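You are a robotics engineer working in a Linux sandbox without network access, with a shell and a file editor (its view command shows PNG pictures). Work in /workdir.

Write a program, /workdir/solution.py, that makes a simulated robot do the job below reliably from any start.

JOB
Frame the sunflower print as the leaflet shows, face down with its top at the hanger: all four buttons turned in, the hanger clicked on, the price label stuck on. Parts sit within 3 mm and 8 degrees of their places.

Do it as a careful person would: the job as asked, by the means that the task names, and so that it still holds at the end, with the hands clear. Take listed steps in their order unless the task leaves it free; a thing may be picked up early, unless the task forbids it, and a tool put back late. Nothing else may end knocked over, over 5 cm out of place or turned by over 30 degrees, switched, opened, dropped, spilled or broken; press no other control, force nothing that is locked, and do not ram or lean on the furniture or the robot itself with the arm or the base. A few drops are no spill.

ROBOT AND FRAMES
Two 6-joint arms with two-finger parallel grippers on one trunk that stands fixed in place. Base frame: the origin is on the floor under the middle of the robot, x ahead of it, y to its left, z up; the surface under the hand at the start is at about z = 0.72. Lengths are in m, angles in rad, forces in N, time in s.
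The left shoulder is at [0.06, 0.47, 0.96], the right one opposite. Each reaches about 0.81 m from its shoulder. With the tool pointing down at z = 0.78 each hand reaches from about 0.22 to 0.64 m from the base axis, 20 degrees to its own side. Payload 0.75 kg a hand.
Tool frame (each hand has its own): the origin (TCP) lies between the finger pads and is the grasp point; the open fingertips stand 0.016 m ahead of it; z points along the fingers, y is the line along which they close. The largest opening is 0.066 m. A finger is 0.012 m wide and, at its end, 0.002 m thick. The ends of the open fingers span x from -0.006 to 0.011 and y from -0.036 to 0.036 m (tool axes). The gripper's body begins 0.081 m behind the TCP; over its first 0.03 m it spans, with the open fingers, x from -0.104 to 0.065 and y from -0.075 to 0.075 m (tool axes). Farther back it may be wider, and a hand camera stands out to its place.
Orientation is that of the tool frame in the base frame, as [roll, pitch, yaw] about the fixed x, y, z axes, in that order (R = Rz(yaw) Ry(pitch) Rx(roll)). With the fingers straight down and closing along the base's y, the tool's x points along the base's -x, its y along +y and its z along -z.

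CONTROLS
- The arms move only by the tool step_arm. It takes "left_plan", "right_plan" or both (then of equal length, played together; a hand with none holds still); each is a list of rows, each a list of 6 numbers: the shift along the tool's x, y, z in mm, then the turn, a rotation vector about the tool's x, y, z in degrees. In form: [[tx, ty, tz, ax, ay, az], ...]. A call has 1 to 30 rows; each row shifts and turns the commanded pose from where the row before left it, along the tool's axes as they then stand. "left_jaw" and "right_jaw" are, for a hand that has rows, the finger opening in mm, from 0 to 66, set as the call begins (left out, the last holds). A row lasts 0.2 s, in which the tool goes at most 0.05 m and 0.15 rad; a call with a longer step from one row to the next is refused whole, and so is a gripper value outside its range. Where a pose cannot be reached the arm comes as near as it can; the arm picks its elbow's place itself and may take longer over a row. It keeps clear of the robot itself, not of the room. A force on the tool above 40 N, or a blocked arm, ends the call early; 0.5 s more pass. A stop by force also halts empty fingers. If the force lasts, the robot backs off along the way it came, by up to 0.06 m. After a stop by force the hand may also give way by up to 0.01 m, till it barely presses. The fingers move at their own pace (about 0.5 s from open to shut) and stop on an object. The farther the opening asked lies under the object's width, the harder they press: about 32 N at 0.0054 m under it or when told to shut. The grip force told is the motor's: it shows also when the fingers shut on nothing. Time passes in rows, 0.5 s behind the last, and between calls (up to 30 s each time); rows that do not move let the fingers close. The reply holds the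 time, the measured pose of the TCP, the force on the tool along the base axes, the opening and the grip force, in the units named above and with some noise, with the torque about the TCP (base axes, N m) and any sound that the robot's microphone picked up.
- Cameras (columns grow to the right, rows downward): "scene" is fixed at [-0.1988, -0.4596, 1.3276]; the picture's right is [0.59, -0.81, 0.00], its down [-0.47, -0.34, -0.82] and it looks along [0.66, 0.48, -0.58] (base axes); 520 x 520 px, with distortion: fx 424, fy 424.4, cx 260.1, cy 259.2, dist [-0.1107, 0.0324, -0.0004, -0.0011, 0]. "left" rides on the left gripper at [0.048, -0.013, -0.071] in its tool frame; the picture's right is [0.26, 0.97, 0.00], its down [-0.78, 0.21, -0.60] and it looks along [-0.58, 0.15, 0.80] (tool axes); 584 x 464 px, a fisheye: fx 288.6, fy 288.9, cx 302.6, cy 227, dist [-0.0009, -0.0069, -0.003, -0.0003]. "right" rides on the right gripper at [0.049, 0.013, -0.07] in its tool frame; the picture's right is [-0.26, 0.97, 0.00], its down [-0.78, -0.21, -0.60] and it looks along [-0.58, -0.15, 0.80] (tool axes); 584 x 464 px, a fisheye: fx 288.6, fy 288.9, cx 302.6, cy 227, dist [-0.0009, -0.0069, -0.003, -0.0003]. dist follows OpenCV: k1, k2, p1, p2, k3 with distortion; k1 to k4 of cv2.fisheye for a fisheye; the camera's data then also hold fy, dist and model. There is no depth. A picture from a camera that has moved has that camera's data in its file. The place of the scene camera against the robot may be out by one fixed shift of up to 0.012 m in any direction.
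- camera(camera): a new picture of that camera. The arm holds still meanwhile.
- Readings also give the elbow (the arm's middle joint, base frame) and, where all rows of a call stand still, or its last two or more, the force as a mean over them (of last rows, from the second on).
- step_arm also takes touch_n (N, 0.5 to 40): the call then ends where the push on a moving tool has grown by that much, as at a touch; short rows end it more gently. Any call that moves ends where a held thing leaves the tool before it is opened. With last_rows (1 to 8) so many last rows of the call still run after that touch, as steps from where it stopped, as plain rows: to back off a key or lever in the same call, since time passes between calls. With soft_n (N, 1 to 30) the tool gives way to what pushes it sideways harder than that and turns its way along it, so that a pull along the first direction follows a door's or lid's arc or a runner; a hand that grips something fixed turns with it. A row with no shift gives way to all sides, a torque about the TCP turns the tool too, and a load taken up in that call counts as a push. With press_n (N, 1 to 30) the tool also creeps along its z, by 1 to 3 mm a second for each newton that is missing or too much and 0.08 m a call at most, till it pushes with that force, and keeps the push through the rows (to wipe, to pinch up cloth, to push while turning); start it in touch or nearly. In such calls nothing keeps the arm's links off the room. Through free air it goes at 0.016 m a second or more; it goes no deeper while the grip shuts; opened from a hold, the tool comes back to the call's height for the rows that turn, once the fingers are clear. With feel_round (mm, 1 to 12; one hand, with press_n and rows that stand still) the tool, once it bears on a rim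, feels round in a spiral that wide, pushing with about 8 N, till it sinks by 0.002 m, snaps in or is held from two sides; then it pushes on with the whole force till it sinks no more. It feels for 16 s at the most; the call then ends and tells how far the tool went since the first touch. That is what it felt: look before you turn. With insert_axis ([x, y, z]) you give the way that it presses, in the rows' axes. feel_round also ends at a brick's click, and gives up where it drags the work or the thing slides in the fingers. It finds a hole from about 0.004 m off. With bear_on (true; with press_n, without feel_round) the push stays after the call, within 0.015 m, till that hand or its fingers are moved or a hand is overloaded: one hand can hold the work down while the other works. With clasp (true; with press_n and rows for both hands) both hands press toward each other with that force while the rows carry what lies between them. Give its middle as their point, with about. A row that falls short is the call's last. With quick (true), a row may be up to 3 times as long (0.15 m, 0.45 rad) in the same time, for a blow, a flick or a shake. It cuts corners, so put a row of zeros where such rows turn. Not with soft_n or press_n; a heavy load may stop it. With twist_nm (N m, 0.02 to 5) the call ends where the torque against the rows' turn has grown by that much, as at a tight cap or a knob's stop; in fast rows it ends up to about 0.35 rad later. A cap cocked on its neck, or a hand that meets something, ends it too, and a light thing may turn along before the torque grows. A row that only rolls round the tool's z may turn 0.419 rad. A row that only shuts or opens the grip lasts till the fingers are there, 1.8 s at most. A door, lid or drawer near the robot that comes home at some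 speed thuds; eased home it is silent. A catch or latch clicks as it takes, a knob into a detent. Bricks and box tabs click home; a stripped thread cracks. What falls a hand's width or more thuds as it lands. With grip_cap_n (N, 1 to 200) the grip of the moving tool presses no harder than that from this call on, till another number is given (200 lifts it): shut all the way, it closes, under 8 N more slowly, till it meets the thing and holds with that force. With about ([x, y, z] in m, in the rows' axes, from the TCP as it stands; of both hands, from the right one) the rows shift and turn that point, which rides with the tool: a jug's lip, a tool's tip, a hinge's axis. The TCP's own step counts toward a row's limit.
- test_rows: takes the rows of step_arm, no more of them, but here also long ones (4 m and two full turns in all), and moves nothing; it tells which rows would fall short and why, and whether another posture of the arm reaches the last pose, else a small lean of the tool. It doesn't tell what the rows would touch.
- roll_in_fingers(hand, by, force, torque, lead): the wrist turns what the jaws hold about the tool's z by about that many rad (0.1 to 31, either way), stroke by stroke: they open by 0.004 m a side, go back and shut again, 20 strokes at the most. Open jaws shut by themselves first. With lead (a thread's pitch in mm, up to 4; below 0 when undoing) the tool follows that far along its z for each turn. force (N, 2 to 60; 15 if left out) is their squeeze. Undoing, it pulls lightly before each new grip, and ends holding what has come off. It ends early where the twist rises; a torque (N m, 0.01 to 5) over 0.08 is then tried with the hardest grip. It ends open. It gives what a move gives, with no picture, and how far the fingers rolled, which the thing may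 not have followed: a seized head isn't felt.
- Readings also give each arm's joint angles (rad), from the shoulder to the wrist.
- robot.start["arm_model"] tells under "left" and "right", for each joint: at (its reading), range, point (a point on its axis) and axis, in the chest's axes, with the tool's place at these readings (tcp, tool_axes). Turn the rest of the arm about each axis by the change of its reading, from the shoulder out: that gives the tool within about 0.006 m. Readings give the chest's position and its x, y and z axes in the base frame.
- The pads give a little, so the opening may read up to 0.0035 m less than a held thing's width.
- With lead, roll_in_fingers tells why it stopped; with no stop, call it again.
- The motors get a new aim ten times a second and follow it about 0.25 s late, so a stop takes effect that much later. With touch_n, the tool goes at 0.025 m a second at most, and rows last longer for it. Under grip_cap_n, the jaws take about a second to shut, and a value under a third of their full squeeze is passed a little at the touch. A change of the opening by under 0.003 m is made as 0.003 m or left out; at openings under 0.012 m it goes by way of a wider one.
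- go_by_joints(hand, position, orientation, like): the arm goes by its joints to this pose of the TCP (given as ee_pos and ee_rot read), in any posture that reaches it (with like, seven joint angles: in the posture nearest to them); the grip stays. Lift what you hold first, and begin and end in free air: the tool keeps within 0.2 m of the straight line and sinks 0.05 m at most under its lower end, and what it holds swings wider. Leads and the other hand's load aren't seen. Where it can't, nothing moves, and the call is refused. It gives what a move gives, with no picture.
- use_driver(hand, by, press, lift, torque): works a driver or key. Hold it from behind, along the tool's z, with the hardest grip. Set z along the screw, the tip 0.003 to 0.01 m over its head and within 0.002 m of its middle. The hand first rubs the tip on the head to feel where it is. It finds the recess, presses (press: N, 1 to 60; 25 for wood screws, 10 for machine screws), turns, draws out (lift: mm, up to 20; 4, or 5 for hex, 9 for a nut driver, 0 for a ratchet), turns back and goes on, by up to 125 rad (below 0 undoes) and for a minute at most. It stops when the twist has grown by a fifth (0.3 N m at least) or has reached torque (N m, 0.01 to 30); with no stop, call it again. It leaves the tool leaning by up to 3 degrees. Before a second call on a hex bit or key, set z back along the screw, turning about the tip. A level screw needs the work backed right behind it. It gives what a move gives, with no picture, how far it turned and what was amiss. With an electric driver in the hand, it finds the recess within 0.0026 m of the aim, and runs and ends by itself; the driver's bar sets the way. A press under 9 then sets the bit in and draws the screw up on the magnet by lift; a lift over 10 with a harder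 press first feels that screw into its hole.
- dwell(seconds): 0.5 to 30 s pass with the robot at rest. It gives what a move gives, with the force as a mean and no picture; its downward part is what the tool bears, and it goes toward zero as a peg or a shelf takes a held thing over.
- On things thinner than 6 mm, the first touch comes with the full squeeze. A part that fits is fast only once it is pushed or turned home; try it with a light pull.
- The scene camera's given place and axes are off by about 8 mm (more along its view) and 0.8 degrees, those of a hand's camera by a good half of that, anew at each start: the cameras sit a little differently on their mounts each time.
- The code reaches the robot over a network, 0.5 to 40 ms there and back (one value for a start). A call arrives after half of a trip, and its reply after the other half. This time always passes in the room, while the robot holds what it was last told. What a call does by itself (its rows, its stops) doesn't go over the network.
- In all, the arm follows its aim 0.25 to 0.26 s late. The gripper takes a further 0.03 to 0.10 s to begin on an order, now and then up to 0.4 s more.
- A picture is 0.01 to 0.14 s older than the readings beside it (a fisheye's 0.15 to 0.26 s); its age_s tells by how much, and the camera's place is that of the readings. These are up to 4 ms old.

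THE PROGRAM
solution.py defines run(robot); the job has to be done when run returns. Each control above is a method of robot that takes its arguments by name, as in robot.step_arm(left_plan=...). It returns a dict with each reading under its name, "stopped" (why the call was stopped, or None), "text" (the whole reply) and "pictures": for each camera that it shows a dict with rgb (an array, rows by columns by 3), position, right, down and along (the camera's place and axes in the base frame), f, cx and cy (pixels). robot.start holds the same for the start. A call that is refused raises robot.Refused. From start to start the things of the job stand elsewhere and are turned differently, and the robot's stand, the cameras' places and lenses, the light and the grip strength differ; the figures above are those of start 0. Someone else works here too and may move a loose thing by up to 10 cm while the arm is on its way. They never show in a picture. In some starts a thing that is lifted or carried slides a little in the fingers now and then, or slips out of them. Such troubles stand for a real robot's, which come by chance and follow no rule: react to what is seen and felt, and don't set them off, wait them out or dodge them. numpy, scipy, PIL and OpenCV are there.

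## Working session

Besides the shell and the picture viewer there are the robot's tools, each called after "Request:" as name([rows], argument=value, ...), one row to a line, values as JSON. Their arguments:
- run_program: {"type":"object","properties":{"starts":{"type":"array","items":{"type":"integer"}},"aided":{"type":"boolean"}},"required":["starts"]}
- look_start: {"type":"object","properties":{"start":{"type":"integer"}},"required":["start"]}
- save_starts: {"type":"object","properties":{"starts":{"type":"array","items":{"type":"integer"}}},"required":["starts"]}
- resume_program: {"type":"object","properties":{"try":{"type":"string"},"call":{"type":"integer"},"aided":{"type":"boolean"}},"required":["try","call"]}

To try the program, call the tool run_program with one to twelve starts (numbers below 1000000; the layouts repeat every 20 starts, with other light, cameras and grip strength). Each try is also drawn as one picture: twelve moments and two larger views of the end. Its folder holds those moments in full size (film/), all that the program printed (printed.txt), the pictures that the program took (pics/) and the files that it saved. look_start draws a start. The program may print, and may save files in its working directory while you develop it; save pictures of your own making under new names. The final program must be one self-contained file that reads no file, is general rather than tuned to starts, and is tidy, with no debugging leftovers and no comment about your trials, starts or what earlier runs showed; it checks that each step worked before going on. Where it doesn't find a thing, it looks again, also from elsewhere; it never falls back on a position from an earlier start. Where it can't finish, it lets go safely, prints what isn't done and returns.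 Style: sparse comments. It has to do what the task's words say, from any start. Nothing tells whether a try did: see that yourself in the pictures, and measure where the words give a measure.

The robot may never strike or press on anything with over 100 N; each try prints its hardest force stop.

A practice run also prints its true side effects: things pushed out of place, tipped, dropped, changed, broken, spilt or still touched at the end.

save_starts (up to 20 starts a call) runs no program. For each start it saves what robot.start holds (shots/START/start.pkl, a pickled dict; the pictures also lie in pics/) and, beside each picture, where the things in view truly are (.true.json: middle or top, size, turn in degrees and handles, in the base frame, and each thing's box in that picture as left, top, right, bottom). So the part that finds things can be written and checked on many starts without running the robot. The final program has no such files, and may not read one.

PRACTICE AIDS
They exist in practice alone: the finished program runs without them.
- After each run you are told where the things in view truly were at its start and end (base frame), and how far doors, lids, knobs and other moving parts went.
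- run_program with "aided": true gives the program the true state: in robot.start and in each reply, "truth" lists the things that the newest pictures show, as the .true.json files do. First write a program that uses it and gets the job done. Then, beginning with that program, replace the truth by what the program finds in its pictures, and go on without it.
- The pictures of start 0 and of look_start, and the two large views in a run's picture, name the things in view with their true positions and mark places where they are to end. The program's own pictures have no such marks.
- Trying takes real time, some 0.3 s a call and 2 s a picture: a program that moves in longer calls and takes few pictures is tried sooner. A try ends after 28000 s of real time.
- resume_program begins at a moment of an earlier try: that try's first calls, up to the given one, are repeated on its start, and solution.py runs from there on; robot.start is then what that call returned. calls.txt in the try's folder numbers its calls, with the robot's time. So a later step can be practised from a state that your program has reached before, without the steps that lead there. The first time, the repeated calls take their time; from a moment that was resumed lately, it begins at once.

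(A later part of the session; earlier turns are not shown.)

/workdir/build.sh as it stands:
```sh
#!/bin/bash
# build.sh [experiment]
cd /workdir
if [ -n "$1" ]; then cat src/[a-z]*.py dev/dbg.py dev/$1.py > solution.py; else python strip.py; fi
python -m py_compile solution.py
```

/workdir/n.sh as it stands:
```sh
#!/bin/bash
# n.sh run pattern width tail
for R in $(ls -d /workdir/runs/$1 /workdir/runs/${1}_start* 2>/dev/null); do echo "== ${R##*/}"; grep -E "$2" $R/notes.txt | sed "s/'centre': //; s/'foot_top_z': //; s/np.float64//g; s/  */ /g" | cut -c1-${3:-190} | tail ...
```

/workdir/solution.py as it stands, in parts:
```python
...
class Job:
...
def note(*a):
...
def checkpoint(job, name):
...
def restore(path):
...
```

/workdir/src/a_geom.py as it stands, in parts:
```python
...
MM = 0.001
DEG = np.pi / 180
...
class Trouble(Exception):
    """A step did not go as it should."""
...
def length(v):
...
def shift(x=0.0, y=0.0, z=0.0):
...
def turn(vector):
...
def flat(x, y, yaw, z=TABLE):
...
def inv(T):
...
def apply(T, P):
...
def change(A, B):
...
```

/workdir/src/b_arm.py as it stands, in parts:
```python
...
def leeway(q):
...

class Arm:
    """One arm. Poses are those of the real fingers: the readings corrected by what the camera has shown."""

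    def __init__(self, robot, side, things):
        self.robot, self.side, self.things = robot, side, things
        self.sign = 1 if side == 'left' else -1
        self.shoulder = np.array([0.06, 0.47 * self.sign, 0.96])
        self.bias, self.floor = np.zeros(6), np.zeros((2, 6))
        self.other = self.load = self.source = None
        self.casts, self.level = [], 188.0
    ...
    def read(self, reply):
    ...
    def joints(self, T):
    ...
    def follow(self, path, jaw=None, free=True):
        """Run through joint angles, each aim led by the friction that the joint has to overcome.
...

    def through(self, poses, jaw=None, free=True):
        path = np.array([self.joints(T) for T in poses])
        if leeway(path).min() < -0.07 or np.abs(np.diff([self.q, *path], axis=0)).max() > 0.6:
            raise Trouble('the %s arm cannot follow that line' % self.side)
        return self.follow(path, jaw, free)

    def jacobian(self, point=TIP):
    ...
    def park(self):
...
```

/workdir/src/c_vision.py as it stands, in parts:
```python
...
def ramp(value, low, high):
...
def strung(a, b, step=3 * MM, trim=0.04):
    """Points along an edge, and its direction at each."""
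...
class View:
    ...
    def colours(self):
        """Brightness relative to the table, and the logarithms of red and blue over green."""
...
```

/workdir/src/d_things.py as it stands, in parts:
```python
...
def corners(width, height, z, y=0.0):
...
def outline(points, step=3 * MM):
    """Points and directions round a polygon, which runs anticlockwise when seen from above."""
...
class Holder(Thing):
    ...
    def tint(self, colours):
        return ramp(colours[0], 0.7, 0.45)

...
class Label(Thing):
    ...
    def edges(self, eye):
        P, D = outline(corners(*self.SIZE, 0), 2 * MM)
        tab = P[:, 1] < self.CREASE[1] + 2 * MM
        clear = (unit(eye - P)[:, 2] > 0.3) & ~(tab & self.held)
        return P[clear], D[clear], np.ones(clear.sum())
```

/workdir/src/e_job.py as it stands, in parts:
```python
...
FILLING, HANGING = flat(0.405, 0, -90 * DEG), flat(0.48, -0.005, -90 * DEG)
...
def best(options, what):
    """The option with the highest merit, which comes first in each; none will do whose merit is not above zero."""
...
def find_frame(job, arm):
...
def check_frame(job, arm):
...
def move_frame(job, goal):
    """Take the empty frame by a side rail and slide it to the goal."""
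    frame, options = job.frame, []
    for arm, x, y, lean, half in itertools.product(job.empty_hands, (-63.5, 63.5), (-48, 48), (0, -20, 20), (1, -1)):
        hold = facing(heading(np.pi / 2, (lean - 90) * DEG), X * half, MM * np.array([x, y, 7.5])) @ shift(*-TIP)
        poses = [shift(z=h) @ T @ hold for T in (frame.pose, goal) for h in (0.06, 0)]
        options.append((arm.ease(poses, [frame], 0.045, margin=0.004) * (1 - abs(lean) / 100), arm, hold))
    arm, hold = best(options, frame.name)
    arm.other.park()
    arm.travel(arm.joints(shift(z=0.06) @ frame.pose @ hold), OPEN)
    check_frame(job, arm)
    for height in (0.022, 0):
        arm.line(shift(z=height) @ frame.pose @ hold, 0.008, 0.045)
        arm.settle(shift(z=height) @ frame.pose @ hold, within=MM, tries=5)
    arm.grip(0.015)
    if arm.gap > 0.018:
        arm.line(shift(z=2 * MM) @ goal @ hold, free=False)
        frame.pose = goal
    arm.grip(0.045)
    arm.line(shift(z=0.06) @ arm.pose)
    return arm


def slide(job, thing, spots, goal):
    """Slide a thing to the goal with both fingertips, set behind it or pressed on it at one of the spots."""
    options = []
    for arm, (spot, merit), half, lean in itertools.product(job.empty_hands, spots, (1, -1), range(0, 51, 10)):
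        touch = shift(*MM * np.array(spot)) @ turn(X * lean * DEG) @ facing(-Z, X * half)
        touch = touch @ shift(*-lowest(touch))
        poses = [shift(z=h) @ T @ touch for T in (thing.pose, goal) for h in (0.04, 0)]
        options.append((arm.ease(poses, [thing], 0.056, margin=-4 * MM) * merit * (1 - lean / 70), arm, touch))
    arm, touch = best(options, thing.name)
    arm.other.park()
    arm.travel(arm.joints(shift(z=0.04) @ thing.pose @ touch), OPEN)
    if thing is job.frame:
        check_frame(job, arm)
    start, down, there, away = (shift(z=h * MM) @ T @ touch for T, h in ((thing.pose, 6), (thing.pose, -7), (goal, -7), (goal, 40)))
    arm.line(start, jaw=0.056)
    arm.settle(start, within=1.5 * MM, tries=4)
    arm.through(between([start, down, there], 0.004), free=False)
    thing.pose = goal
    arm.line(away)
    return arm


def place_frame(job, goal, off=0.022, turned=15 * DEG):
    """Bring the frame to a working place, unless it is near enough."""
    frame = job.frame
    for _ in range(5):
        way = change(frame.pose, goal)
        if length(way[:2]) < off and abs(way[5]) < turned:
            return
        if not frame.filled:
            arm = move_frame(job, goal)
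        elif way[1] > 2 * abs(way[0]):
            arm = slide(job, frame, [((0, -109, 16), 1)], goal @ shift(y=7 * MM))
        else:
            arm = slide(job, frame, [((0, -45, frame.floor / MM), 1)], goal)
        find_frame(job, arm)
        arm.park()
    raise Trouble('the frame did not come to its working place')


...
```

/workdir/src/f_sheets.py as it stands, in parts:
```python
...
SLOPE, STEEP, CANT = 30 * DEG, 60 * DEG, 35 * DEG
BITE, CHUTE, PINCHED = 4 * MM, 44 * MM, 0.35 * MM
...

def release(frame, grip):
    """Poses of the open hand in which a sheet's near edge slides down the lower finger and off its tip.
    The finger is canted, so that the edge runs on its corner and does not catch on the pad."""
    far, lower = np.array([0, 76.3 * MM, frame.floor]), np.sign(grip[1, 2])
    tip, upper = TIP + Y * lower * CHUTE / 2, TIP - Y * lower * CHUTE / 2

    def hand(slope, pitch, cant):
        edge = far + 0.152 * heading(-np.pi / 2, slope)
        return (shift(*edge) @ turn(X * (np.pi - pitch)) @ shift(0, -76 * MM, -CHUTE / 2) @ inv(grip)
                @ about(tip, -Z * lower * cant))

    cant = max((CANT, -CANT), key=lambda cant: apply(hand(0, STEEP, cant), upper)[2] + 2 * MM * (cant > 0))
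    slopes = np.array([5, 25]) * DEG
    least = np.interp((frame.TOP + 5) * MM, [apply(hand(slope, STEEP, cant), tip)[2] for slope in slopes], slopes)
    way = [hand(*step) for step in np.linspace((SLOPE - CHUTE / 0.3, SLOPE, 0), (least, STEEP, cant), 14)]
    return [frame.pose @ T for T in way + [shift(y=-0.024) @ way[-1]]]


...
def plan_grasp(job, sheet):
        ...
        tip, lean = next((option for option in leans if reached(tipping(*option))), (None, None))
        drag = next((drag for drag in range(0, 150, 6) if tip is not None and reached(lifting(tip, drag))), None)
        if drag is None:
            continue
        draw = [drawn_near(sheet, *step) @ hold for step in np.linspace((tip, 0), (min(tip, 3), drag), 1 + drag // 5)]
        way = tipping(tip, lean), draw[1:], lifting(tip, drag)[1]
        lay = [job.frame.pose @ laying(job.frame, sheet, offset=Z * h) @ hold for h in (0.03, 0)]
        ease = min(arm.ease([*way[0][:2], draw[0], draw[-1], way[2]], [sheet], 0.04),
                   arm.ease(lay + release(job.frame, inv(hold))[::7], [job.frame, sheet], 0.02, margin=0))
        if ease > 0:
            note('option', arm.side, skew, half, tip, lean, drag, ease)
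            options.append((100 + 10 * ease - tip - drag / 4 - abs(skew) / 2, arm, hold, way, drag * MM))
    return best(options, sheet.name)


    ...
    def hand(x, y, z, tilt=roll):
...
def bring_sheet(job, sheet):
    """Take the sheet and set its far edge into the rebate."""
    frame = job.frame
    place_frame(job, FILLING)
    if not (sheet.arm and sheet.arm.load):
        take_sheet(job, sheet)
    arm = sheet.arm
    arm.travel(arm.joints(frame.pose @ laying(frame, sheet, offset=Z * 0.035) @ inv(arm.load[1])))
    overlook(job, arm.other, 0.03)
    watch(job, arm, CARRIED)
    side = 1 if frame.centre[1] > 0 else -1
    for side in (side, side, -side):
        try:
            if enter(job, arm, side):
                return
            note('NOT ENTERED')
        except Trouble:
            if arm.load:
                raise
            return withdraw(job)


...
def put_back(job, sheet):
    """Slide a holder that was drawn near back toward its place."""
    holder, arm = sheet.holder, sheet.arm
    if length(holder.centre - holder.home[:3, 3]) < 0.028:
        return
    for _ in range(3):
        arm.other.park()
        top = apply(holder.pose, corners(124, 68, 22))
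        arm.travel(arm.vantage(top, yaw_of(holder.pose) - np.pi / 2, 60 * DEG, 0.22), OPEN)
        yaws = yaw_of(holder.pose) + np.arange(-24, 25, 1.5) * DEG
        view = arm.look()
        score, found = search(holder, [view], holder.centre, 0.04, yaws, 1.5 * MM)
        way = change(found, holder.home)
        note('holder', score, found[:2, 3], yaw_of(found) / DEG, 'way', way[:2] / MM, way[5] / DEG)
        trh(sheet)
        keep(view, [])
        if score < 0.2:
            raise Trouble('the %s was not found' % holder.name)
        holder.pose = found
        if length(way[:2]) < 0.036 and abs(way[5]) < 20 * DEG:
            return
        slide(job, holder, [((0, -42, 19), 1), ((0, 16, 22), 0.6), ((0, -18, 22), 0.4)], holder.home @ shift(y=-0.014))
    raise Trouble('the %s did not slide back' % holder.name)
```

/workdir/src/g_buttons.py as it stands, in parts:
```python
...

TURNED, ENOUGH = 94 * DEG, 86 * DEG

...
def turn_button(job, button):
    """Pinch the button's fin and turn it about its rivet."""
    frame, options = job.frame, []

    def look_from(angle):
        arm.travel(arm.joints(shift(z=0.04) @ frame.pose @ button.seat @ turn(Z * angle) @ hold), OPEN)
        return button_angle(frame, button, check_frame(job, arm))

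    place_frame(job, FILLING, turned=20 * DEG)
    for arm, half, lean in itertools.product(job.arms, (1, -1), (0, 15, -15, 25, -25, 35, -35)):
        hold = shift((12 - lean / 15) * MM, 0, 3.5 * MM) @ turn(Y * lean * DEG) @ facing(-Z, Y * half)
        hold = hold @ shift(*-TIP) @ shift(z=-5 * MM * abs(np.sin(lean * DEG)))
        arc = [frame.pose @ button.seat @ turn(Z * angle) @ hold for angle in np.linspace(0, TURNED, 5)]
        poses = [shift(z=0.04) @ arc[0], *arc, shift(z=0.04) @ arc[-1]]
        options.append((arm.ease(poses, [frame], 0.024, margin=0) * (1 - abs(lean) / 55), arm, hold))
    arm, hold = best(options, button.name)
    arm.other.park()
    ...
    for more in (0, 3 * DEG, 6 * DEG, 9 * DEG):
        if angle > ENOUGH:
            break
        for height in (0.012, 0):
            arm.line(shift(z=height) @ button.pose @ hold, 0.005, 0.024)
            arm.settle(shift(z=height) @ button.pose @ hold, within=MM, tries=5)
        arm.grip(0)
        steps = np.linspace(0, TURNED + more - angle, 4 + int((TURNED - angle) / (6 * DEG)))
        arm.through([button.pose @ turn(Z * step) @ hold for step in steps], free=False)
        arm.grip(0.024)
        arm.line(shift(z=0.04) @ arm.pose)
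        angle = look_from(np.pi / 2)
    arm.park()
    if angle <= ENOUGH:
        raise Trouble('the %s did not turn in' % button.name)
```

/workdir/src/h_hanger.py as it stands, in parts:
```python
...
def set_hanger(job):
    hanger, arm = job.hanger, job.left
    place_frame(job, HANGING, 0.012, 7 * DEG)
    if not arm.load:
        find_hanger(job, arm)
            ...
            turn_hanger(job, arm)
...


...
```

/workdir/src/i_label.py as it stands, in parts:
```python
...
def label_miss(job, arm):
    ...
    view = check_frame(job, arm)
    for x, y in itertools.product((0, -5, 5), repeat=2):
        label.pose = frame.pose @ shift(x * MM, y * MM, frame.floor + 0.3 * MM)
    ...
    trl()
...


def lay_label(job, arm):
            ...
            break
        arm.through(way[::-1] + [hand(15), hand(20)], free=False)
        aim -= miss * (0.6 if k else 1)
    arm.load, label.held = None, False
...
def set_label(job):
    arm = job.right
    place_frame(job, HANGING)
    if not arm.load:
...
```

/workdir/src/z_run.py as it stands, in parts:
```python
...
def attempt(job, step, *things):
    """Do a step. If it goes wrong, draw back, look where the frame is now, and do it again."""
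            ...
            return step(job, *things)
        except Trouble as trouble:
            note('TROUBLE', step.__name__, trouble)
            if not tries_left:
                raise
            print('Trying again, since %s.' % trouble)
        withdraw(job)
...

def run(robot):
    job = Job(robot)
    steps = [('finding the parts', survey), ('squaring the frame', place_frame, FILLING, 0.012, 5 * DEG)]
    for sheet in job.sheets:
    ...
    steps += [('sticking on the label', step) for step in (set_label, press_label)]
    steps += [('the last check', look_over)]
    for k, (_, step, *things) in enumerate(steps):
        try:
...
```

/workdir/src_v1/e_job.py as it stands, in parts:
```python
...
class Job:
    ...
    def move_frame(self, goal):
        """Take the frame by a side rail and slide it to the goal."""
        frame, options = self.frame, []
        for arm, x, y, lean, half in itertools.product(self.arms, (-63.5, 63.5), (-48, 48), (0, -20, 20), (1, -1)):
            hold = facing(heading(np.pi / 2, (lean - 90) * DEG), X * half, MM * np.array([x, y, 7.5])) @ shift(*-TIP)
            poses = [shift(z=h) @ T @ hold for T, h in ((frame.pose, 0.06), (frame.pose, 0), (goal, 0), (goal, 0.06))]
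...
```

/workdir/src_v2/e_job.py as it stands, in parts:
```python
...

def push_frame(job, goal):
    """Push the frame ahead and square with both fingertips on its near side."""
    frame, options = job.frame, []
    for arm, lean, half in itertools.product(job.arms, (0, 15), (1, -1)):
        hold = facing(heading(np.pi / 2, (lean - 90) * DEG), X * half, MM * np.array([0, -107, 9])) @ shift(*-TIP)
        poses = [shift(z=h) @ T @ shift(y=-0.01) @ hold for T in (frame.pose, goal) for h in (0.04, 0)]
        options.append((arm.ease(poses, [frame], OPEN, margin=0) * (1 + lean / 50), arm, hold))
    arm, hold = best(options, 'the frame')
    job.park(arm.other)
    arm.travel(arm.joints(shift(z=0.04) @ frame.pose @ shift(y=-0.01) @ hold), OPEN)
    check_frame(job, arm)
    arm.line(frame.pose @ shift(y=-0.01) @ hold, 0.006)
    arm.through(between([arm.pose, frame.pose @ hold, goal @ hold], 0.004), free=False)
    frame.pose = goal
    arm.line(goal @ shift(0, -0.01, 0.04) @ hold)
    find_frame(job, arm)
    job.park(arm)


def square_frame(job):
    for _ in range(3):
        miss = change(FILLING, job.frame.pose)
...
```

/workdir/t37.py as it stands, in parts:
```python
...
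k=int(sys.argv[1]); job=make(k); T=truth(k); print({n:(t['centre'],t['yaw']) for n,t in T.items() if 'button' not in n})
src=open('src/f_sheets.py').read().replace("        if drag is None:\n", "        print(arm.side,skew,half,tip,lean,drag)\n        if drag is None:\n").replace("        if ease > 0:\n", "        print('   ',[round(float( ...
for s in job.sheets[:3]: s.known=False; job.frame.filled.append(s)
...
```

```bash
cd /workdir && cp -r src src_v3 && python - <<'EOF'
import re
def sub(path, a, b, n=1):
    s = open(path).read()
    assert s.count(a) >= 1, (path, a)
    if n == 1: assert s.count(a) == 1, (path, a, s.count(a))
    open(path, 'w').write(s.replace(a, b))

# 1 release
sub('src/b_arm.py', '''    def through(self, poses, jaw=None, free=True):
        path = np.array([self.joints(T) for T in poses])
        if leeway(path).min() < -0.07 or np.abs(np.diff([self.q, *path], axis=0)).max() > 0.6:
            raise Trouble('the %s arm cannot follow that line' % self.side)
        return self.follow(path, jaw, free)
''', '''    def through(self, poses, jaw=None, free=True):
        path = [self.joints(T) for T in poses]
        if not passable([self.q, *path]):
            raise Trouble('the %s arm cannot follow that line' % self.side)
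        return self.follow(path, jaw, free)
''')
sub('src/b_arm.py', '''class Arm:
''', '''def passable(path):
    """Whether the joints can go on from the first of these angles through the others."""
    return leeway(np.array(path[1:])).min() > -0.07 and np.abs(np.diff(path, axis=0)).max() < 0.6


class Arm:
''')
sub('src/f_sheets.py', 'def release(frame, grip):', 'def release(arm, frame, grip):')
sub('src/f_sheets.py', '''    cant = max((CANT, -CANT), key=lambda cant: apply(hand(0, STEEP, cant), upper)[2] + 2 * MM * (cant > 0))
    slopes = np.array([5, 25]) * DEG
    least = np.interp((frame.TOP + 5) * MM, [apply(hand(slope, STEEP, cant), tip)[2] for slope in slopes], slopes)
    way = [hand(*step) for step in np.linspace((SLOPE - CHUTE / 0.3, SLOPE, 0), (least, STEEP, cant), 14)]
    return [frame.pose @ T for T in way + [shift(y=-0.024) @ way[-1]]]
''', '''    options, slopes = [], np.array([5, 25]) * DEG
    for cant, liking in ((CANT, 4 * MM), (-CANT, 0)):
        least = np.interp((frame.TOP + 5) * MM, [apply(hand(slope, STEEP, cant), tip)[2] for slope in slopes], slopes)
        way = [hand(*step) for step in np.linspace((SLOPE - CHUTE / 0.3, SLOPE, 0), (least, STEEP, cant), 14)]
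        way = [frame.pose @ T for T in way + [shift(y=-0.024) @ way[-1]]]
        headroom = apply(hand(0, STEEP, cant), upper)[2]
        options.append((passable([arm.joints(T) for T in way]) + headroom + liking, way))
    return best(options, 'frame')[0]
''')
sub('src/f_sheets.py', 'release(job.frame, inv(hold))', 'release(arm, job.frame, inv(hold))')
sub('src/f_sheets.py', 'release(frame, grip)', 'release(arm, frame, grip)')
# 2 holder tint
sub('src/d_things.py', 'ramp(colours[0], 0.7, 0.45)', 'ramp(colours[0], 0.4, 0.25)')
# 3 place_frame
sub('src/e_job.py', '''    """Take the empty frame by a side rail and slide it to the goal."""
    frame, options = job.frame, []
''', '''    """Take the frame by a side rail and slide it to the goal."""
    frame, options = job.frame, []
    z = max(7.5, frame.floor / MM + 0.5)
''')
sub('src/e_job.py', 'MM * np.array([x, y, 7.5])', 'MM * np.array([x, y, z])')
sub('src/e_job.py', '''    """Slide a thing to the goal with both fingertips, set behind it or pressed on it at one of the spots."""
''', '''    """Slide a thing to the goal with both fingertips, set behind it or pressed on it at one of the spots.
    A spot's y points the way that the fingers push."""
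''')
sub('src/e_job.py', "touch = shift(*MM * np.array(spot)) @ turn(X * lean * DEG)", "touch = spot @ turn(X * lean * DEG)")
sub('src/e_job.py', '''def place_frame(job, goal, off=0.022, turned=15 * DEG):
    """Bring the frame to a working place, unless it is near enough."""
    frame = job.frame
    for _ in range(5):
        way = change(frame.pose, goal)
        if length(way[:2]) < off and abs(way[5]) < turned:
            return
        if not frame.filled:
            arm = move_frame(job, goal)
        elif way[1] > 2 * abs(way[0]):
            arm = slide(job, frame, [((0, -109, 16), 1)], goal @ shift(y=7 * MM))
        else:
            arm = slide(job, frame, [((0, -45, frame.floor / MM), 1)], goal)
        find_frame(job, arm)
        arm.park()
    raise Trouble('the frame did not come to its working place')
''', '''def push_frame(job, goal):
    """Push the full frame, whose rails can no longer be gripped, from the side that faces away from the goal."""
    way = change(job.frame.pose, goal)
    sides = [turn(Z * k * np.pi / 2) @ shift(0, -out * MM, 16 * MM) for k, out in enumerate((109, 84, 109, 84))]
    side = max(sides, key=lambda T: T[:3, 1] @ way[:3])
    spot = side @ shift(x=0.022 * np.clip(way[5] / (10 * DEG), -1, 1))
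    return slide(job, job.frame, [(spot, 1)], goal @ shift(*7 * MM * side[:3, 1]))


def place_frame(job, goal, off, turned):
    """Bring the frame to a working place, unless it is within so many mm and degrees of it."""
    frame = job.frame
    for _ in range(6):
        way = change(frame.pose, goal)
        if length(way[:2]) < off * MM and abs(way[5]) < turned * DEG:
            return
        arm = push_frame(job, goal) if frame.filled == job.sheets else move_frame(job, goal)
        find_frame(job, arm)
        arm.park()
    raise Trouble('the frame did not come to its working place')
''')
sub('src/f_sheets.py', "place_frame(job, FILLING)", "place_frame(job, FILLING, 16, 10)")
sub('src/f_sheets.py', '''        slide(job, holder, [((0, -42, 19), 1), ((0, 16, 22), 0.6), ((0, -18, 22), 0.4)], holder.home @ shift(y=-0.014))
''', '''        spots = [(shift(0, y * MM, z * MM), merit) for y, z, merit in ((-42, 19, 1), (16, 22, 0.6), (-18, 22, 0.4))]
        slide(job, holder, spots, holder.home @ shift(y=-0.014))
''')
sub('src/g_buttons.py', "place_frame(job, FILLING, turned=20 * DEG)", "place_frame(job, FILLING, 45, 35)")
sub('src/h_hanger.py', "place_frame(job, HANGING, 0.012, 7 * DEG)", "place_frame(job, HANGING, 18, 20)")
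sub('src/i_label.py', "place_frame(job, HANGING)", "place_frame(job, HANGING, 40, 25)")
sub('src/z_run.py', "FILLING, 0.012, 5 * DEG", "FILLING, 12, 5")
# 4 buttons
sub('src/g_buttons.py', '''        arm.through([button.pose @ turn(Z * step) @ hold for step in steps], free=False)
''', '''        arm.through([button.pose @ flat(0, 0, step, -BEARING) @ hold for step in (0, 0, *steps)], free=False)
''')
sub('src/g_buttons.py', "TURNED, ENOUGH = 94 * DEG, 86 * DEG", "TURNED, ENOUGH, BEARING = 94 * DEG, 86 * DEG, 8 * MM")
sub('src/g_buttons.py', '''"""Pinch the button's fin and turn it about its rivet."""''', '''"""Pinch the button's fin and turn it about its rivet, bearing down so that the frame stays."""''')
# 5 label
sub('src/d_things.py', '''        P, D = outline(corners(*self.SIZE, 0), 2 * MM)
        tab =''', '''        band = strung(*MM * np.array([(25, 22.5, 0), (-25, 22.5, 0)]), 2 * MM)
        P, D = (np.concatenate(part) for part in zip(outline(corners(*self.SIZE, 0), 2 * MM), band))
        tab =''')
sub('src/i_label.py', "itertools.product((0, -5, 5), repeat=2)", "itertools.product((0, -6, 6), range(-18, 19, 6))")
sub('src/i_label.py', '''        arm.through(way[::-1] + [hand(15), hand(20)], free=False)
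''', '''        arm.through(way[::-1] + [hand(15), hand(20), hand(25)], free=False)
        check_frame(job, other)
''')
EOF
./n.sh 059_start114 'dumped|button|TROUBLE|frame ' 170 | tail -60; ls runs/059_start114 runs/059_start112; cat lib.py | head -60
```

```text
[387 928s] best frame 0.211
[390 938s] frame 0.911 [0.11, 0.52] [414.8869 3.2316 720.1618] -69.448
[396 952s] frame 0.617 [0.06, 0.91] [417.009 3.8287 719.8351] -68.952
[398 962s] best frame 0.296
[401 972s] frame 0.906 [0.53, 0.53] [416.7794 4.0629 720.1539] -69.359
[407 986s] frame 0.621 [0.05, 0.95] [417.9127 4.007 720.0874] -69.240
[409 996s] TROUBLE set_hanger the frame did not come to its working place
[412 1004s] frame 0.933 [0.83, 0.83] [419.1421 4.8149 720.5317] -68.999
[412 1004s] best frame 0.301
[417 1021s] frame 0.906 [0.52, 0.52] [417.5278 3.6379 719.9918] -69.192
[425 1036s] frame 0.647 [0.06, 0.89] [419.0081 4.9086 720.491 ] -69.161
[427 1047s] best frame 0.301
[430 1057s] frame 0.902 [0.53, 0.53] [417.7882 3.7224 720.0897] -69.220
[437 1072s] frame 0.631 [0.05, 0.95] [418.8023 4.1466 719.8603] -69.135
[439 1082s] best frame 0.301
[442 1092s] frame 0.905 [0.52, 0.52] [418.7444 3.7958 720.0424] -69.234
[447 1104s] frame 0.647 [0.06, 0.97] [419.3622 4.8677 719.8257] -69.117
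[449 1115s] best frame 0.299
[452 1125s] frame 0.903 [0.52, 0.52] [419.2661 3.6097 720.0379] -69.124
[457 1137s] frame 0.676 [0.07, 0.95] [420.278 5.3804 720.1559] -68.995
[459 1148s] best frame 0.301
[462 1158s] frame 0.901 [0.52, 0.52] [418.5673 3.7373 719.614 ] -68.899
[471 1174s] frame 0.674 [0.05, 0.97] [420.3631 4.7008 719.9018] -68.915
[473 1185s] TROUBLE set_hanger the frame did not come to its working place
[476 1192s] frame 0.928 [0.81, 0.88] [422.0432 5.2528 722.6633] -68.817
[476 1192s] best frame 0.301
[481 1210s] frame 0.900 [0.53, 0.53] [420.9918 4.3235 720.1525] -69.224
[487 1223s] frame 0.661 [0.05, 0.97] [420.1854 3.6017 719.7813] -69.073
[489 1234s] best frame 0.300
[492 1244s] frame 0.898 [0.52, 0.52] [422.279 2.6304 720.6671] -69.448
[501 1260s] frame 0.677 [0.05, 0.97] [420.6403 4.512 719.881 ] -68.627
[503 1270s] best frame 0.301
[506 1281s] frame 0.903 [0.52, 0.52] [421.7545 2.9538 719.8875] -68.943
[511 1293s] frame 0.688 [0.07, 0.95] [421.2854 4.3819 719.9068] -68.937
[513 1304s] best frame 0.301
[516 1314s] frame 0.906 [0.52, 0.52] [422.0096 3.9924 720.2231] -68.870
[525 1330s] frame 0.804 [0.05, 0.98] [423.6409 4.768 720.4387] -68.796
[527 1340s] best frame 0.301
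[530 1351s] frame 0.907 [0.52, 0.52] [422.8881 3.6657 719.9763] -68.836
[536 1363s] frame 0.841 [0.05, 0.97] [424.5515 4.3927 720.5064] -68.833
[538 1374s] TROUBLE set_hanger the frame did not come to its working place
[541 1381s] frame 0.928 [0.82, 0.82] [424.8137 4.8165 720.6466] -68.593
[541 1381s] best frame 0.301
[546 1399s] frame 0.907 [0.53, 0.52] [423.6238 4.4824 720.023 ] -68.559
[552 1412s] frame 0.777 [0.06, 0.95] [423.39 4.9881 719.8407] -68.707
[554 1423s] best frame 0.301
[557 1433s] frame 0.909 [0.52, 0.52] [424.6625 4.739 720.3836] -68.687
[562 1445s] frame 0.804 [0.06, 0.98] [423.7487 4.8276 720.0033] -68.594
[564 1455s] best frame 0.301
[567 1466s] frame 0.911 [0.52, 0.52] [424.5661 3.5604 720.1008] -68.724
[572 1478s] frame 0.830 [0.06, 0.97] [424.4707 4.035 719.7901] -68.766
[574 1488s] best frame 0.299
[577 1498s] frame 0.910 [0.52, 0.52] [424.8334 3.9939 719.8911] -68.908
[582 1510s] frame 0.826 [0.05, 0.97] [424.2809 4.8638 719.783 ] -68.663
[584 1521s] best frame 0.300
[587 1531s] frame 0.906 [0.52, 0.52] [424.521 3.3473 719.9265] -68.862
[596 1547s] frame 0.835 [0.05, 0.97] [424.5565 5.0378 720.031 ] -68.696
[598 1557s] TROUBLE set_hanger the frame did not come to its working place
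[598 1557s] dumped kept
[598 1557s] dumped lags
runs/059_start112:
calls.txt
entered0.pkl
entered1.pkl
entered2.pkl
entered3.pkl
film
film.png
hanger_taken.pkl
kept.pkl
label_taken.pkl
lags.pkl
notes.txt
pics
printed.txt
solution.py
step0.pkl
step1.pkl
step10.pkl
step11.pkl
step12.pkl
step13.pkl
step14.pkl
step15.pkl
step16.pkl
step17.pkl
step18.pkl
step19.pkl
step2.pkl
step20.pkl
step21.pkl
step22.pkl
step3.pkl
step4.pkl
step5.pkl
step6.pkl
step7.pkl
step8.pkl
step9.pkl

runs/059_start114:
calls.txt
entered0.pkl
entered1.pkl
entered2.pkl
entered3.pkl
film
film.png
kept.pkl
lags.pkl
notes.txt
pics
printed.txt
solution.py
step0.pkl
step1.pkl
step10.pkl
step11.pkl
step12.pkl
step13.pkl
step14.pkl
step15.pkl
step16.pkl
step17.pkl
step2.pkl
step3.pkl
step4.pkl
step5.pkl
step6.pkl
step7.pkl
step8.pkl
step9.pkl
import glob
for _f in sorted(glob.glob('/workdir/src/[a-z]*.py'))+['/workdir/dev/dbg.py']: exec(compile(open(_f).read(),_f,'exec'))
from tile import tile
def show(ims,cols=1,out='/workdir/v/a.png',scale=1,labels=None): tile([np.ascontiguousarray(np.clip(i,0,255).astype(np.uint8)[...,::-1]) if i.ndim==3 else np.clip(i,0,255).astype(np.uint8) for i in ims],cols,out,scale,labels)
def big(v,k=1): return cv2.resize(np.clip(v.rgb,0,255).astype(np.uint8),None,fx=k,fy=k,interpolation=cv2.INTER_CUBIC)
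def draw(im,uv,col=(255,0,0),k=1):
    for u,v in uv:
        if np.isfinite(u) and abs(u)<3000 and abs(v)<3000: cv2.circle(im,(int(round(((u+.5)*k-.5)*8)),int(round(((v+.5)*k-.5)*8))),5,col,-1,cv2.LINE_AA,3)
    return im
def over(v,things,k=2,crop=True,pad=25):
    im=big(v,k); U=[]
    for t,col in zip(things,[(255,0,0),(0,0,255),(0,255,0),(255,0,255),(0,255,255)]*3):
        eye=apply(inv(t.pose),v.pose[:3,3]); P=t.edges(eye)[0]
        if not len(P): continue
        P=P[~shadowed(P,eye,t.solids)]; uv=v.project(apply(t.pose,P)); U.append(uv); draw(im,uv[v.sees(uv)],col,k)
    if crop:
        U=np.concatenate(U); a=np.maximum((U.min(0)-pad)*k,0).astype(int); b=((U.max(0)+pad)*k).astype(int); im=im[a[1]:b[1],a[0]:b[0]]
    return im
def last(k=None,n=1):
    r=sorted(glob.glob('/workdir/runs/*_start%s'%('*' if k is None else k))); return r[-n]
```

```bash
cd /workdir && sed -i 's/^        check_frame(job, other)$/        check_frame(job, arm)/' src/i_label.py && python - <<'EOF'
s=open('/workdir/src/z_run.py').read()
s=s.replace('''def run(robot):
    job = Job(robot)
    steps = [(''','''def agenda(job):
    """The steps in their order: what each is part of, what does it, and what that is given."""
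    steps = [(''')
s=s.replace('''    steps += [('the last check', look_over)]
''','''    return steps + [('the last check', look_over)]


def run(robot):
    job = Job(robot)
    steps = agenda(job)
''')
s=s.replace('''        except Trouble as trouble:
            note('TROUBLE', step.__name__, trouble)
            if not tries_left:
                raise
''','''        except (Trouble, ValueError, IndexError, np.linalg.LinAlgError) as trouble:
            note('TROUBLE', step.__name__, trouble, '' if isinstance(trouble, Trouble) else traceback.format_exc())
            if not tries_left:
                raise Trouble(trouble) from trouble
''')
open('/workdir/src/z_run.py','w').write(s)
EOF
cat > dev/from.py <<'EOF'
@experiment
def run(robot):
    job = restore('/workdir/runs/%s/%s.pkl' % (RUN, CP))
    steps = agenda(job)
    for k, (_, step, *things) in list(enumerate(steps))[FIRST:LAST + 1]:
        attempt(job, step, *things)
        checkpoint(job, 'step%d' % k)
    note('END')
EOF
cat > from.sh <<'EOF'
#!/bin/bash
# from.sh run checkpoint first last
cd /workdir
./build.sh from
echo "RUN, CP, FIRST, LAST = '$1', '$2', $3, $4" >> solution.py
grep "dumped $2\$" runs/$1/notes.txt
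EOF
chmod +x from.sh; ./from.sh 059_start114 step13 14 22; ./n.sh 059_start114 'button' 170 | head -20
```

```text
[270 654s] dumped step13
== 059_start114
[270 654s] best bottom button 0.177
[273 665s] button bottom button 0.996 0.982 0.215 true 0.000
[287 685s] button bottom button 1.000 0.879 89.348 true 88.700
[288 691s] best top button 0.616
[290 696s] button top button 1.000 1.000 -0.411 true 0.000
[299 711s] button top button 1.000 1.000 89.372 true 90.000
[301 721s] best right button 0.489
[303 727s] button right button 0.992 0.968 0.159 true 0.000
[316 745s] button right button 0.985 1.000 78.621 true 78.600
[324 757s] button right button 0.991 1.000 89.526 true 90.000
[333 787s] best left button 0.516
[336 796s] button left button 1.000 0.887 -0.373 true 0.000
[346 812s] button left button 1.000 0.968 90.130 true 90.000
```

Request:
resume_program(try="059_start114", call=270, aided=true)

```text
start 114: the program ran to its end; ended at 1104 s after 211 calls; force stops 0; side effects: framing label is still touched; picture: runs/060_start114/film.png
truly, at the start (base frame, m): picture frame middle [0.465, 0.079, 0.728], turned -122.0 degrees; glass pane middle [0.513, 0.316, 0.802], turned -81.0 degrees; window mat middle [0.535, -0.262, 0.802], turned -93.0 degrees; sunflower print middle [0.685, 0.36, 0.802], turned -79.0 degrees; backing board middle [0.715, -0.259, 0.802], turned -103.0 degrees; price label middle [0.349, -0.265, 0.795], turned -121.0 degrees; picture hanger middle [0.334, 0.241, 0.725], turned 89.0 degrees; top turn button middle [0.365, 0.08, 0.741], turned to 0.0 degrees (shut 0.0, open 90.0); right turn button middle [0.431, 0.029, 0.741], turned to 0.0 degrees (shut 0.0, open 90.0); left turn button middle [0.499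, 0.13, 0.741], turned to 0.0 degrees (shut 0.0, open 90.0); label feeder middle [0.388, -0.288, 0.757], turned -121.0 degrees; bottom turn button middle [0.548, 0.051, 0.741], turned to 0.0 degrees (shut 0.0, open 90.0); sheet holder middle [0.533, -0.262, 0.731], turned -93.0 degrees; hanger block middle [0.39, 0.34, 0.729], turned -90.0 degrees; sheet holder middle [0.515, 0.316, 0.731], turned -81.0 degrees; framing leaflet middle [0.744, 0.054, 0.853], turned -86.0 degrees
truly, at the end (base frame, m): picture frame middle [0.475, -0.008, 0.728], turned -89.0 degrees; backing board middle [0.474, -0.008, 0.733], turned -89.0 degrees; price label middle [0.291, -0.381, 0.941], turned -179.0 degrees; picture hanger middle [0.383, -0.009, 0.738], turned 91.0 degrees; left turn button middle [0.486, 0.043, 0.741], turned to 90.0 degrees (shut 0.0, open 90.0); top turn button middle [0.399, -0.051, 0.741], turned to 90.0 degrees (shut 0.0, open 90.0); right turn button middle [0.463, -0.059, 0.741], turned to 90.0 degrees (shut 0.0, open 90.0); bottom turn button middle [0.55, 0.003, 0.741], turned to 90.0 degrees (shut 0.0, open 90.0); label feeder middle [0.388, -0.288, 0.757], turned -121.0 degrees; sheet holder middle [0.514, 0.317, 0.731], turned -81.0 degrees; hanger block middle [0.39, 0.34, 0.729], turned -90.0 degrees; framing leaflet middle [0.744, 0.054, 0.853], turned -86.0 degrees; sheet holder middle [0.533, -0.262, 0.731], turned -93.0 degrees
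truly, parts that move: top turn button turns from 0 (shut) to 90 (open) degrees: 0 at the start, 0 to 90 on the way, 90 at the end; right turn button turns from 0 (shut) to 90 (open) degrees: 0 at the start, 0 to 90 on the way, 90 at the end; left turn button turns from 0 (shut) to 90 (open) degrees: 0 at the start, 0 to 90 on the way, 90 at the end; bottom turn button turns from 0 (shut) to 90 (open) degrees: 0 at the start, 0 to 90 on the way, 90 at the end
Trying again, since the frame is no longer where it was.
Trying again, since no free way for the right arm.
Trying again, since no free way for the right arm.
```

```bash
cd /workdir && ./n.sh 060 '.' 200 | grep -v settle | head -120
```

```text
== 060_start114
[270 654s] best bottom button 0.177
[273 665s] frame 0.800 [0.57, 0.57] [410.8389 2.6775 718.7687] -90.236
[273 665s] button bottom button 0.995 0.982 0.335 true 0.000
[291 689s] frame 0.990 [0.32, 0.32] [414.158 -3.9133 719.2206] -86.740
[291 689s] button bottom button 1.000 0.897 90.489 true 90.000
[292 696s] dumped step14
[292 696s] best top button 0.621
[294 701s] frame 0.928 [0.95, 0.94] [414.6352 -5.7294 720.4226] -86.823
[294 701s] button top button 0.999 1.000 -0.233 true 0.000
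[308 722s] frame 0.926 [0.58, 0.58] [417.1602 -1.2179 721.0335] -85.667
[308 722s] button top button 0.999 1.000 90.348 true 90.000
[310 731s] dumped step15
[310 731s] best right button 0.481
[312 737s] frame 0.971 [0.34, 0.35] [418.2127 -0.4045 720.1909] -86.140
[312 737s] button right button 0.997 1.000 -0.363 true 0.000
[330 761s] frame 0.932 [0.87, 0.87] [419.1914 1.627 720.0237] -83.709
[330 761s] button right button 1.000 0.919 89.924 true 90.000
[331 767s] dumped step16
[331 767s] best left button 0.479
[333 773s] frame 0.930 [0.59, 0.59] [419.0266 1.1149 720.8663] -83.263
[333 773s] button left button 0.998 0.897 0.003 true 0.000
[342 788s] frame 0.937 [0.46, 0.46] [421.9252 -1.3925 719.7239] -82.756
[342 788s] button left button 1.000 0.966 89.974 true 90.000
[344 796s] dumped step17
[344 796s] best frame 0.466
[347 806s] frame 0.951 [0.41, 0.41] [422.0222 -0.723 720.4189] -82.652
[349 813s] moved picture frame [0.417, -0.001, 0.728] -82.0 -> [0.475, -0.008, 0.728] -90.0 tilt 0
[349 813s] moved glass pane [0.417, -0.001, 0.726] -82.0 -> [0.474, -0.007, 0.726] -90.0 tilt 0
[349 813s] moved window mat [0.417, -0.001, 0.729] -82.0 -> [0.474, -0.007, 0.729] -90.0 tilt 0
[349 813s] moved sunflower print [0.417, -0.001, 0.731] -82.0 -> [0.474, -0.007, 0.731] -90.0 tilt 0
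[349 813s] moved backing board [0.417, -0.001, 0.733] -82.0 -> [0.474, -0.007, 0.733] -90.0 tilt 0
[354 829s] frame 0.922 [0.97, 0.97] [480.0131 -7.642 720.3131] -90.090
[358 845s] glints [[342.0, 242.0]] [0.43]
[360 851s] hanger 0.758 [0.9, 0.56] [0.3391 0.2417 0.7235] 88.738
[360 851s] truth picture hanger {[0.334, 0.241, 0.725], 'yaw': 89.0, 'tilt': 90, [0.72, 0.73]}
[363 860s] hanger 0.990 [1.0, 0.57] [0.3391 0.2415 0.7235] 88.843
[363 860s] truth picture hanger {[0.334, 0.241, 0.725], 'yaw': 89.0, 'tilt': 90, [0.72, 0.73]}
[377 875s] gap 21.100
[378 878s] moved picture hanger [0.334, 0.24, 0.725] 89.0 -> [0.332, 0.242, 0.763] 89.0 tilt 90
[378 878s] dumped hanger_taken
[379 884s] moved picture hanger [0.332, 0.242, 0.763] 89.0 -> [0.4, 0.075, 0.786] 102.0 tilt 15
[380 887s] moved picture hanger [0.4, 0.075, 0.786] 102.0 -> [0.385, -0.008, 0.772] 90.0 tilt 0
[381 887s] frame 0.938 [0.51, 0.52] [480.4482 -6.9812 720.1838] -90.052
[385 896s] watch [0.86 0.99] [ -0.1 1.5 1. -27.2 12.3 -0.3] at [ 0.2 -90.7 49.6] frame [480.1 -6.6 719.6] -90.019
[385 896s] true in frame picture hanger [ -0. -91. 52.] 180.000 0 [0.763, 0.78] [0.475, -0.008, 0.728] -90.000
[386 898s] moved picture hanger [0.384, -0.008, 0.772] 90.0 -> [0.383, -0.008, 0.751] 90.0 tilt 2
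[397 906s] watch [0.83 0.98] [ -0.3 -0.1 0.3 -56.1 -0.5 -9.1] at [ 0.4 -91. 28.5] frame [479.7 -6.7 719.4] -90.121
[397 906s] true in frame picture hanger [ -0. -91. 30.] 180.000 2 [0.741, 0.759] [0.475, -0.008, 0.728] -90.000
[409 916s] watch [0.85 0.96] [ -0.5 -0. -0. -20.7 -2.9 -1.7] at [ 1.2 -91.8 24.2] frame [479.9 -7.9 719.7] -90.013
[409 916s] true in frame picture hanger [ 1. -92. 26.] 180.000 5 [0.736, 0.755] [0.475, -0.008, 0.728] -90.000
[421 926s] watch [0.85 0.94] [ -0. -0. 0.6 -17.4 -8.8 3.1] at [ 0.8 -91.1 19.9] frame [480. -7.7 720.6] -89.835
[421 926s] true in frame picture hanger [ -0.6 -91. 22. ] 180.000 6 [0.732, 0.751] [0.475, -0.008, 0.728] -89.000
[421 926s] to seat [ -0.8 -0.5 3.7 -12.8 3.4 -0.7]
[426 931s] placed [0.88 0.95] [-0.5 0.2 1.5 35.4 18.9 8.1]
[426 931s] true in frame picture hanger [ -0.6 -92. 20. ] 180.000 0 [0.731, 0.748] [0.475, -0.008, 0.728] -89.000
[426 931s] dumped step18
[426 931s] best spot to press 0.443
[430 945s] frame 0.948 [0.45, 0.45] [478.7153 -8.911 720.6691] -89.791
[436 953s] SOUND heard: snap
[437 954s] dab [8.7, 13.5, 17.2] [ 0.2306 -0.7372 -2.5688] True
[441 966s] true in frame picture hanger [ -0.6 -92. 18. ] 180.000 0 [0.73, 0.747] [0.475, -0.008, 0.728] -89.000
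[441 966s] dumped step19
[443 969s] label 0.863 1.000 [ 0.3546 -0.2652 0.7976] -121.430
[443 969s] truth price label {[0.349, -0.265, 0.795], 'yaw': -121.0, 'tilt': 0, [0.795, 0.796]}
[443 969s] scoop 0.487 68.000
[445 974s] label 0.884 1.000 [ 0.3525 -0.2635 0.7974] -121.396
[445 974s] truth price label {[0.349, -0.265, 0.795], 'yaw': -121.0, 'tilt': 0, [0.795, 0.796]}
[448 982s] moved price label [0.349, -0.265, 0.795] -121.0 -> [0.357, -0.269, 0.808] -121.0 tilt 0
[454 992s] moved price label [0.358, -0.272, 0.807] -122.0 -> [0.364, -0.276, 0.856] -121.0 tilt 70
[454 992s] label gap 0.000
[454 992s] truth price label {[0.364, -0.276, 0.856], 'yaw': -121.0, 'tilt': 70, [0.82, 0.892]}
[454 992s] dumped label_taken
[455 999s] moved price label [0.364, -0.276, 0.856] -121.0 -> [0.493, -0.012, 0.788] -91.0 tilt 48
[458 1005s] watch [0.95 0.9 ] [ 2.1 -6. 0.1 -65.3 -19.4 -77.5] at [ 3.1 11.6 75.1] frame [478.2 -7.3 720.6] -89.742
[458 1005s] true in frame price label [ 4.3 16.9 68. ] -2.000 48 [0.76, 0.817] [0.475, -0.008, 0.728] -89.000
[459 1008s] moved price label [0.492, -0.012, 0.788] -91.0 -> [0.496, -0.008, 0.769] -89.0 tilt 44
[460 1013s] moved price label [0.496, -0.008, 0.769] -89.0 -> [0.486, -0.008, 0.744] -89.0 tilt 3
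[461 1013s] frame 0.955 [0.78, 0.78] [480.6023 -7.1953 720.3946] -89.488
[461 1013s] label miss 1.000 [0.7162 8.0098] 0.363
[461 1013s] true in frame price label [ 0.2 11. 24. ] 0.000 3 [0.735, 0.753] [0.475, -0.008, 0.728] -89.000
[462 1018s] moved price label [0.486, -0.008, 0.744] -89.0 -> [0.498, -0.008, 0.781] -89.0 tilt 45
[463 1018s] frame 0.612 [0.19, 0.18] [478.4986 -8.2144 721.4835] -89.453
[463 1018s] TROUBLE set_label the frame is no longer where it was 
[466 1023s] moved price label [0.498, -0.008, 0.782] -89.0 -> [0.497, -0.008, 0.809] -89.0 tilt 45
[468 1036s] moved price label [0.498, -0.007, 0.811] -89.0 -> [0.31, -0.377, 0.938] -176.0 tilt 88
[469 1038s] moved price label [0.31, -0.377, 0.938] -176.0 -> [0.291, -0.381, 0.941] -179.0 tilt 90
[471 1045s] frame 0.934 [0.97, 0.97] [480.0028 -7.9596 720.4943] -89.525
[471 1045s] TROUBLE set_label no free way for the right arm 
[476 1075s] frame 0.931 [0.96, 0.97] [479.6565 -8.0665 720.3706] -89.543
[476 1075s] TROUBLE set_label no free way for the right arm 
[481 1104s] frame 0.931 [0.96, 0.96] [480.1986 -7.6871 720.4553] -89.328
[481 1104s] TROUBLE set_label no free way for the right arm 
[481 1104s] CRASH Trouble no free way for the right arm [('attempt', 1938)]
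[481 1104s] dumped kept
[481 1104s] dumped lags
```

```bash
cd /workdir && grep -l "label miss" runs/*/notes.txt | while read f; do echo "$f: $(grep -E 'label miss' $f | sed 's/.*label miss//' | tr -s ' ' | tr '\n' ';' | cut -c1-260)"; done | tail -20; ./n.sh 059_start112 'watch.*|label' 200 | tail -32
```

```text
runs/051_start6/notes.txt:  1.000 [0.5692 0.4111] -0.704;
runs/054_start100/notes.txt:  1.000 [-2.1516 -1.2768] -0.553; 1.000 [-1.424 -1.551] -0.534;
runs/054_start101/notes.txt:  1.000 [2.6162 0.7419] -0.381; 1.000 [1.7209 1.7808] -0.414;
runs/054_start102/notes.txt:  1.000 [ 1.0317 -0.8542] -1.116;
runs/054_start103/notes.txt:  1.000 [0.4181 0.8067] -1.238;
runs/054_start104/notes.txt:  1.000 [-1.1088 -1.3427] 0.059; 1.000 [-0.7349 -0.7859] 0.157;
runs/054_start105/notes.txt:  1.000 [1.0497 4.3849] -0.205;
runs/054_start106/notes.txt:  0.944 [3.5099 3.6484] 0.010; 1.000 [3.7619 3.7893] 0.272;
runs/054_start108/notes.txt:  1.000 [1.639 5.1534] 0.975; 1.000 [1.476 5.3133] 1.069;
runs/059_start112/notes.txt:  1.000 [-0.1286 2.2634] -0.517; 0.918 [-0.2896 -6.7031] -0.015; 0.932 [-0.4548 2.6219] 0.514; 0.918 [-0.3358 2.5008] 0.386; 0.932 [0.0868 3.3776] 0.604; 1.000 [ 0.2321 -0.6665] -1.634; 1.000 [ 0.669 -2.1237] -1.775;
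runs/060_start114/notes.txt:  1.000 [0.7162 8.0098] 0.363;
[438 898s] label gap 0.300
[438 898s] truth price label {[0.34, -0.274, 0.859], 'yaw': -101.0, 'tilt': 70, [0.823, 0.894]}
[438 898s] dumped label_taken
[439 904s] moved price label [0.34, -0.274, 0.859] -101.0 -> [0.5, 0.004, 0.79] -84.0 tilt 48
[443 912s] watch [0.83 0.89] [ 1.2 -3.5 0.8 22.3 -10. -8.9] at [ 2.8 12.5 74.6] frame [481.1 4.2 720. ] -84.043
[443 912s] true in frame price label [ 3.5 13.7 70. ] 0.000 48 [0.762, 0.818] [0.486, 0.005, 0.728] -84.000
[444 914s] moved price label [0.5, 0.003, 0.79] -84.0 -> [0.5, 0.006, 0.77] -84.0 tilt 50
[445 919s] moved price label [0.5, 0.006, 0.77] -84.0 -> [0.491, 0.006, 0.744] -84.0 tilt 1
[446 919s] label miss 1.000 [-0.1286 2.2634] -0.517
[446 919s] true in frame price label [-0.4 6.1 24. ] 0.000 1 [0.735, 0.754] [0.485, 0.005, 0.728] -84.000
[447 924s] moved price label [0.491, 0.006, 0.744] -84.0 -> [0.496, 0.004, 0.779] -85.0 tilt 91
[449 931s] moved price label [0.496, 0.005, 0.776] -85.0 -> [0.489, 0.005, 0.744] -84.0 tilt 1
[450 931s] label miss 0.918 [-0.2896 -6.7031] -0.015
[450 931s] true in frame price label [-0.8 11.1 24. ] 0.000 1 [0.735, 0.754] [0.478, 0.003, 0.728] -84.000
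[451 936s] moved price label [0.489, 0.005, 0.744] -84.0 -> [0.487, 0.0, 0.778] -85.0 tilt 90
[453 942s] moved price label [0.49, 0.003, 0.772] -85.0 -> [0.487, 0.003, 0.744] -85.0 tilt 0
[454 942s] label miss 0.932 [-0.4548 2.6219] 0.514
[454 942s] true in frame price label [-0.2 21.1 24. ] 0.000 0 [0.735, 0.753] [0.466, 0.001, 0.728] -85.000
[455 948s] moved price label [0.487, 0.003, 0.744] -85.0 -> [0.48, -0.001, 0.781] -85.0 tilt 86
[457 954s] moved price label [0.48, -0.001, 0.775] -86.0 -> [0.471, 0.002, 0.744] -86.0 tilt 0
[458 954s] label miss 0.918 [-0.3358 2.5008] 0.386
[458 954s] true in frame price label [-0.5 21.1 24. ] 0.000 0 [0.735, 0.754] [0.45, 0.0, 0.728] -86.000
[459 960s] moved price label [0.471, 0.002, 0.744] -86.0 -> [0.461, -0.001, 0.781] -87.0 tilt 87
[461 966s] moved price label [0.463, -0.003, 0.774] -87.0 -> [0.453, 0.002, 0.745] -87.0 tilt 2
[462 966s] label miss 0.932 [0.0868 3.3776] 0.604
[462 966s] true in frame price label [-0.8 22.1 25. ] 0.000 2 [0.735, 0.754] [0.431, 0.0, 0.728] -87.000
[463 972s] moved price label [0.453, 0.002, 0.745] -87.0 -> [0.447, 0.002, 0.783] -88.0 tilt 49
[465 978s] moved price label [0.445, 0.001, 0.775] -89.0 -> [0.434, 0.0, 0.744] -89.0 tilt 1
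[466 978s] label miss 1.000 [ 0.2321 -0.6665] -1.634
[466 978s] true in frame price label [ 0.2 3. 24. ] -2.000 1 [0.735, 0.754] [0.431, 0.0, 0.728] -87.000
[523 1068s] label miss 1.000 [ 0.669 -2.1237] -1.775
[523 1068s] true in frame price label [-0.1 -2. 15. ] -2.000 0 [0.735, 0.735] [0.43, -0.001, 0.728] -87.000
```

```bash
cd /workdir && rm -f v/a.png && python kl.py 060_start114 1 2 458 461 463
```

```text
['27:458', '28:458', '29:461', '30:461', '31:463']
```

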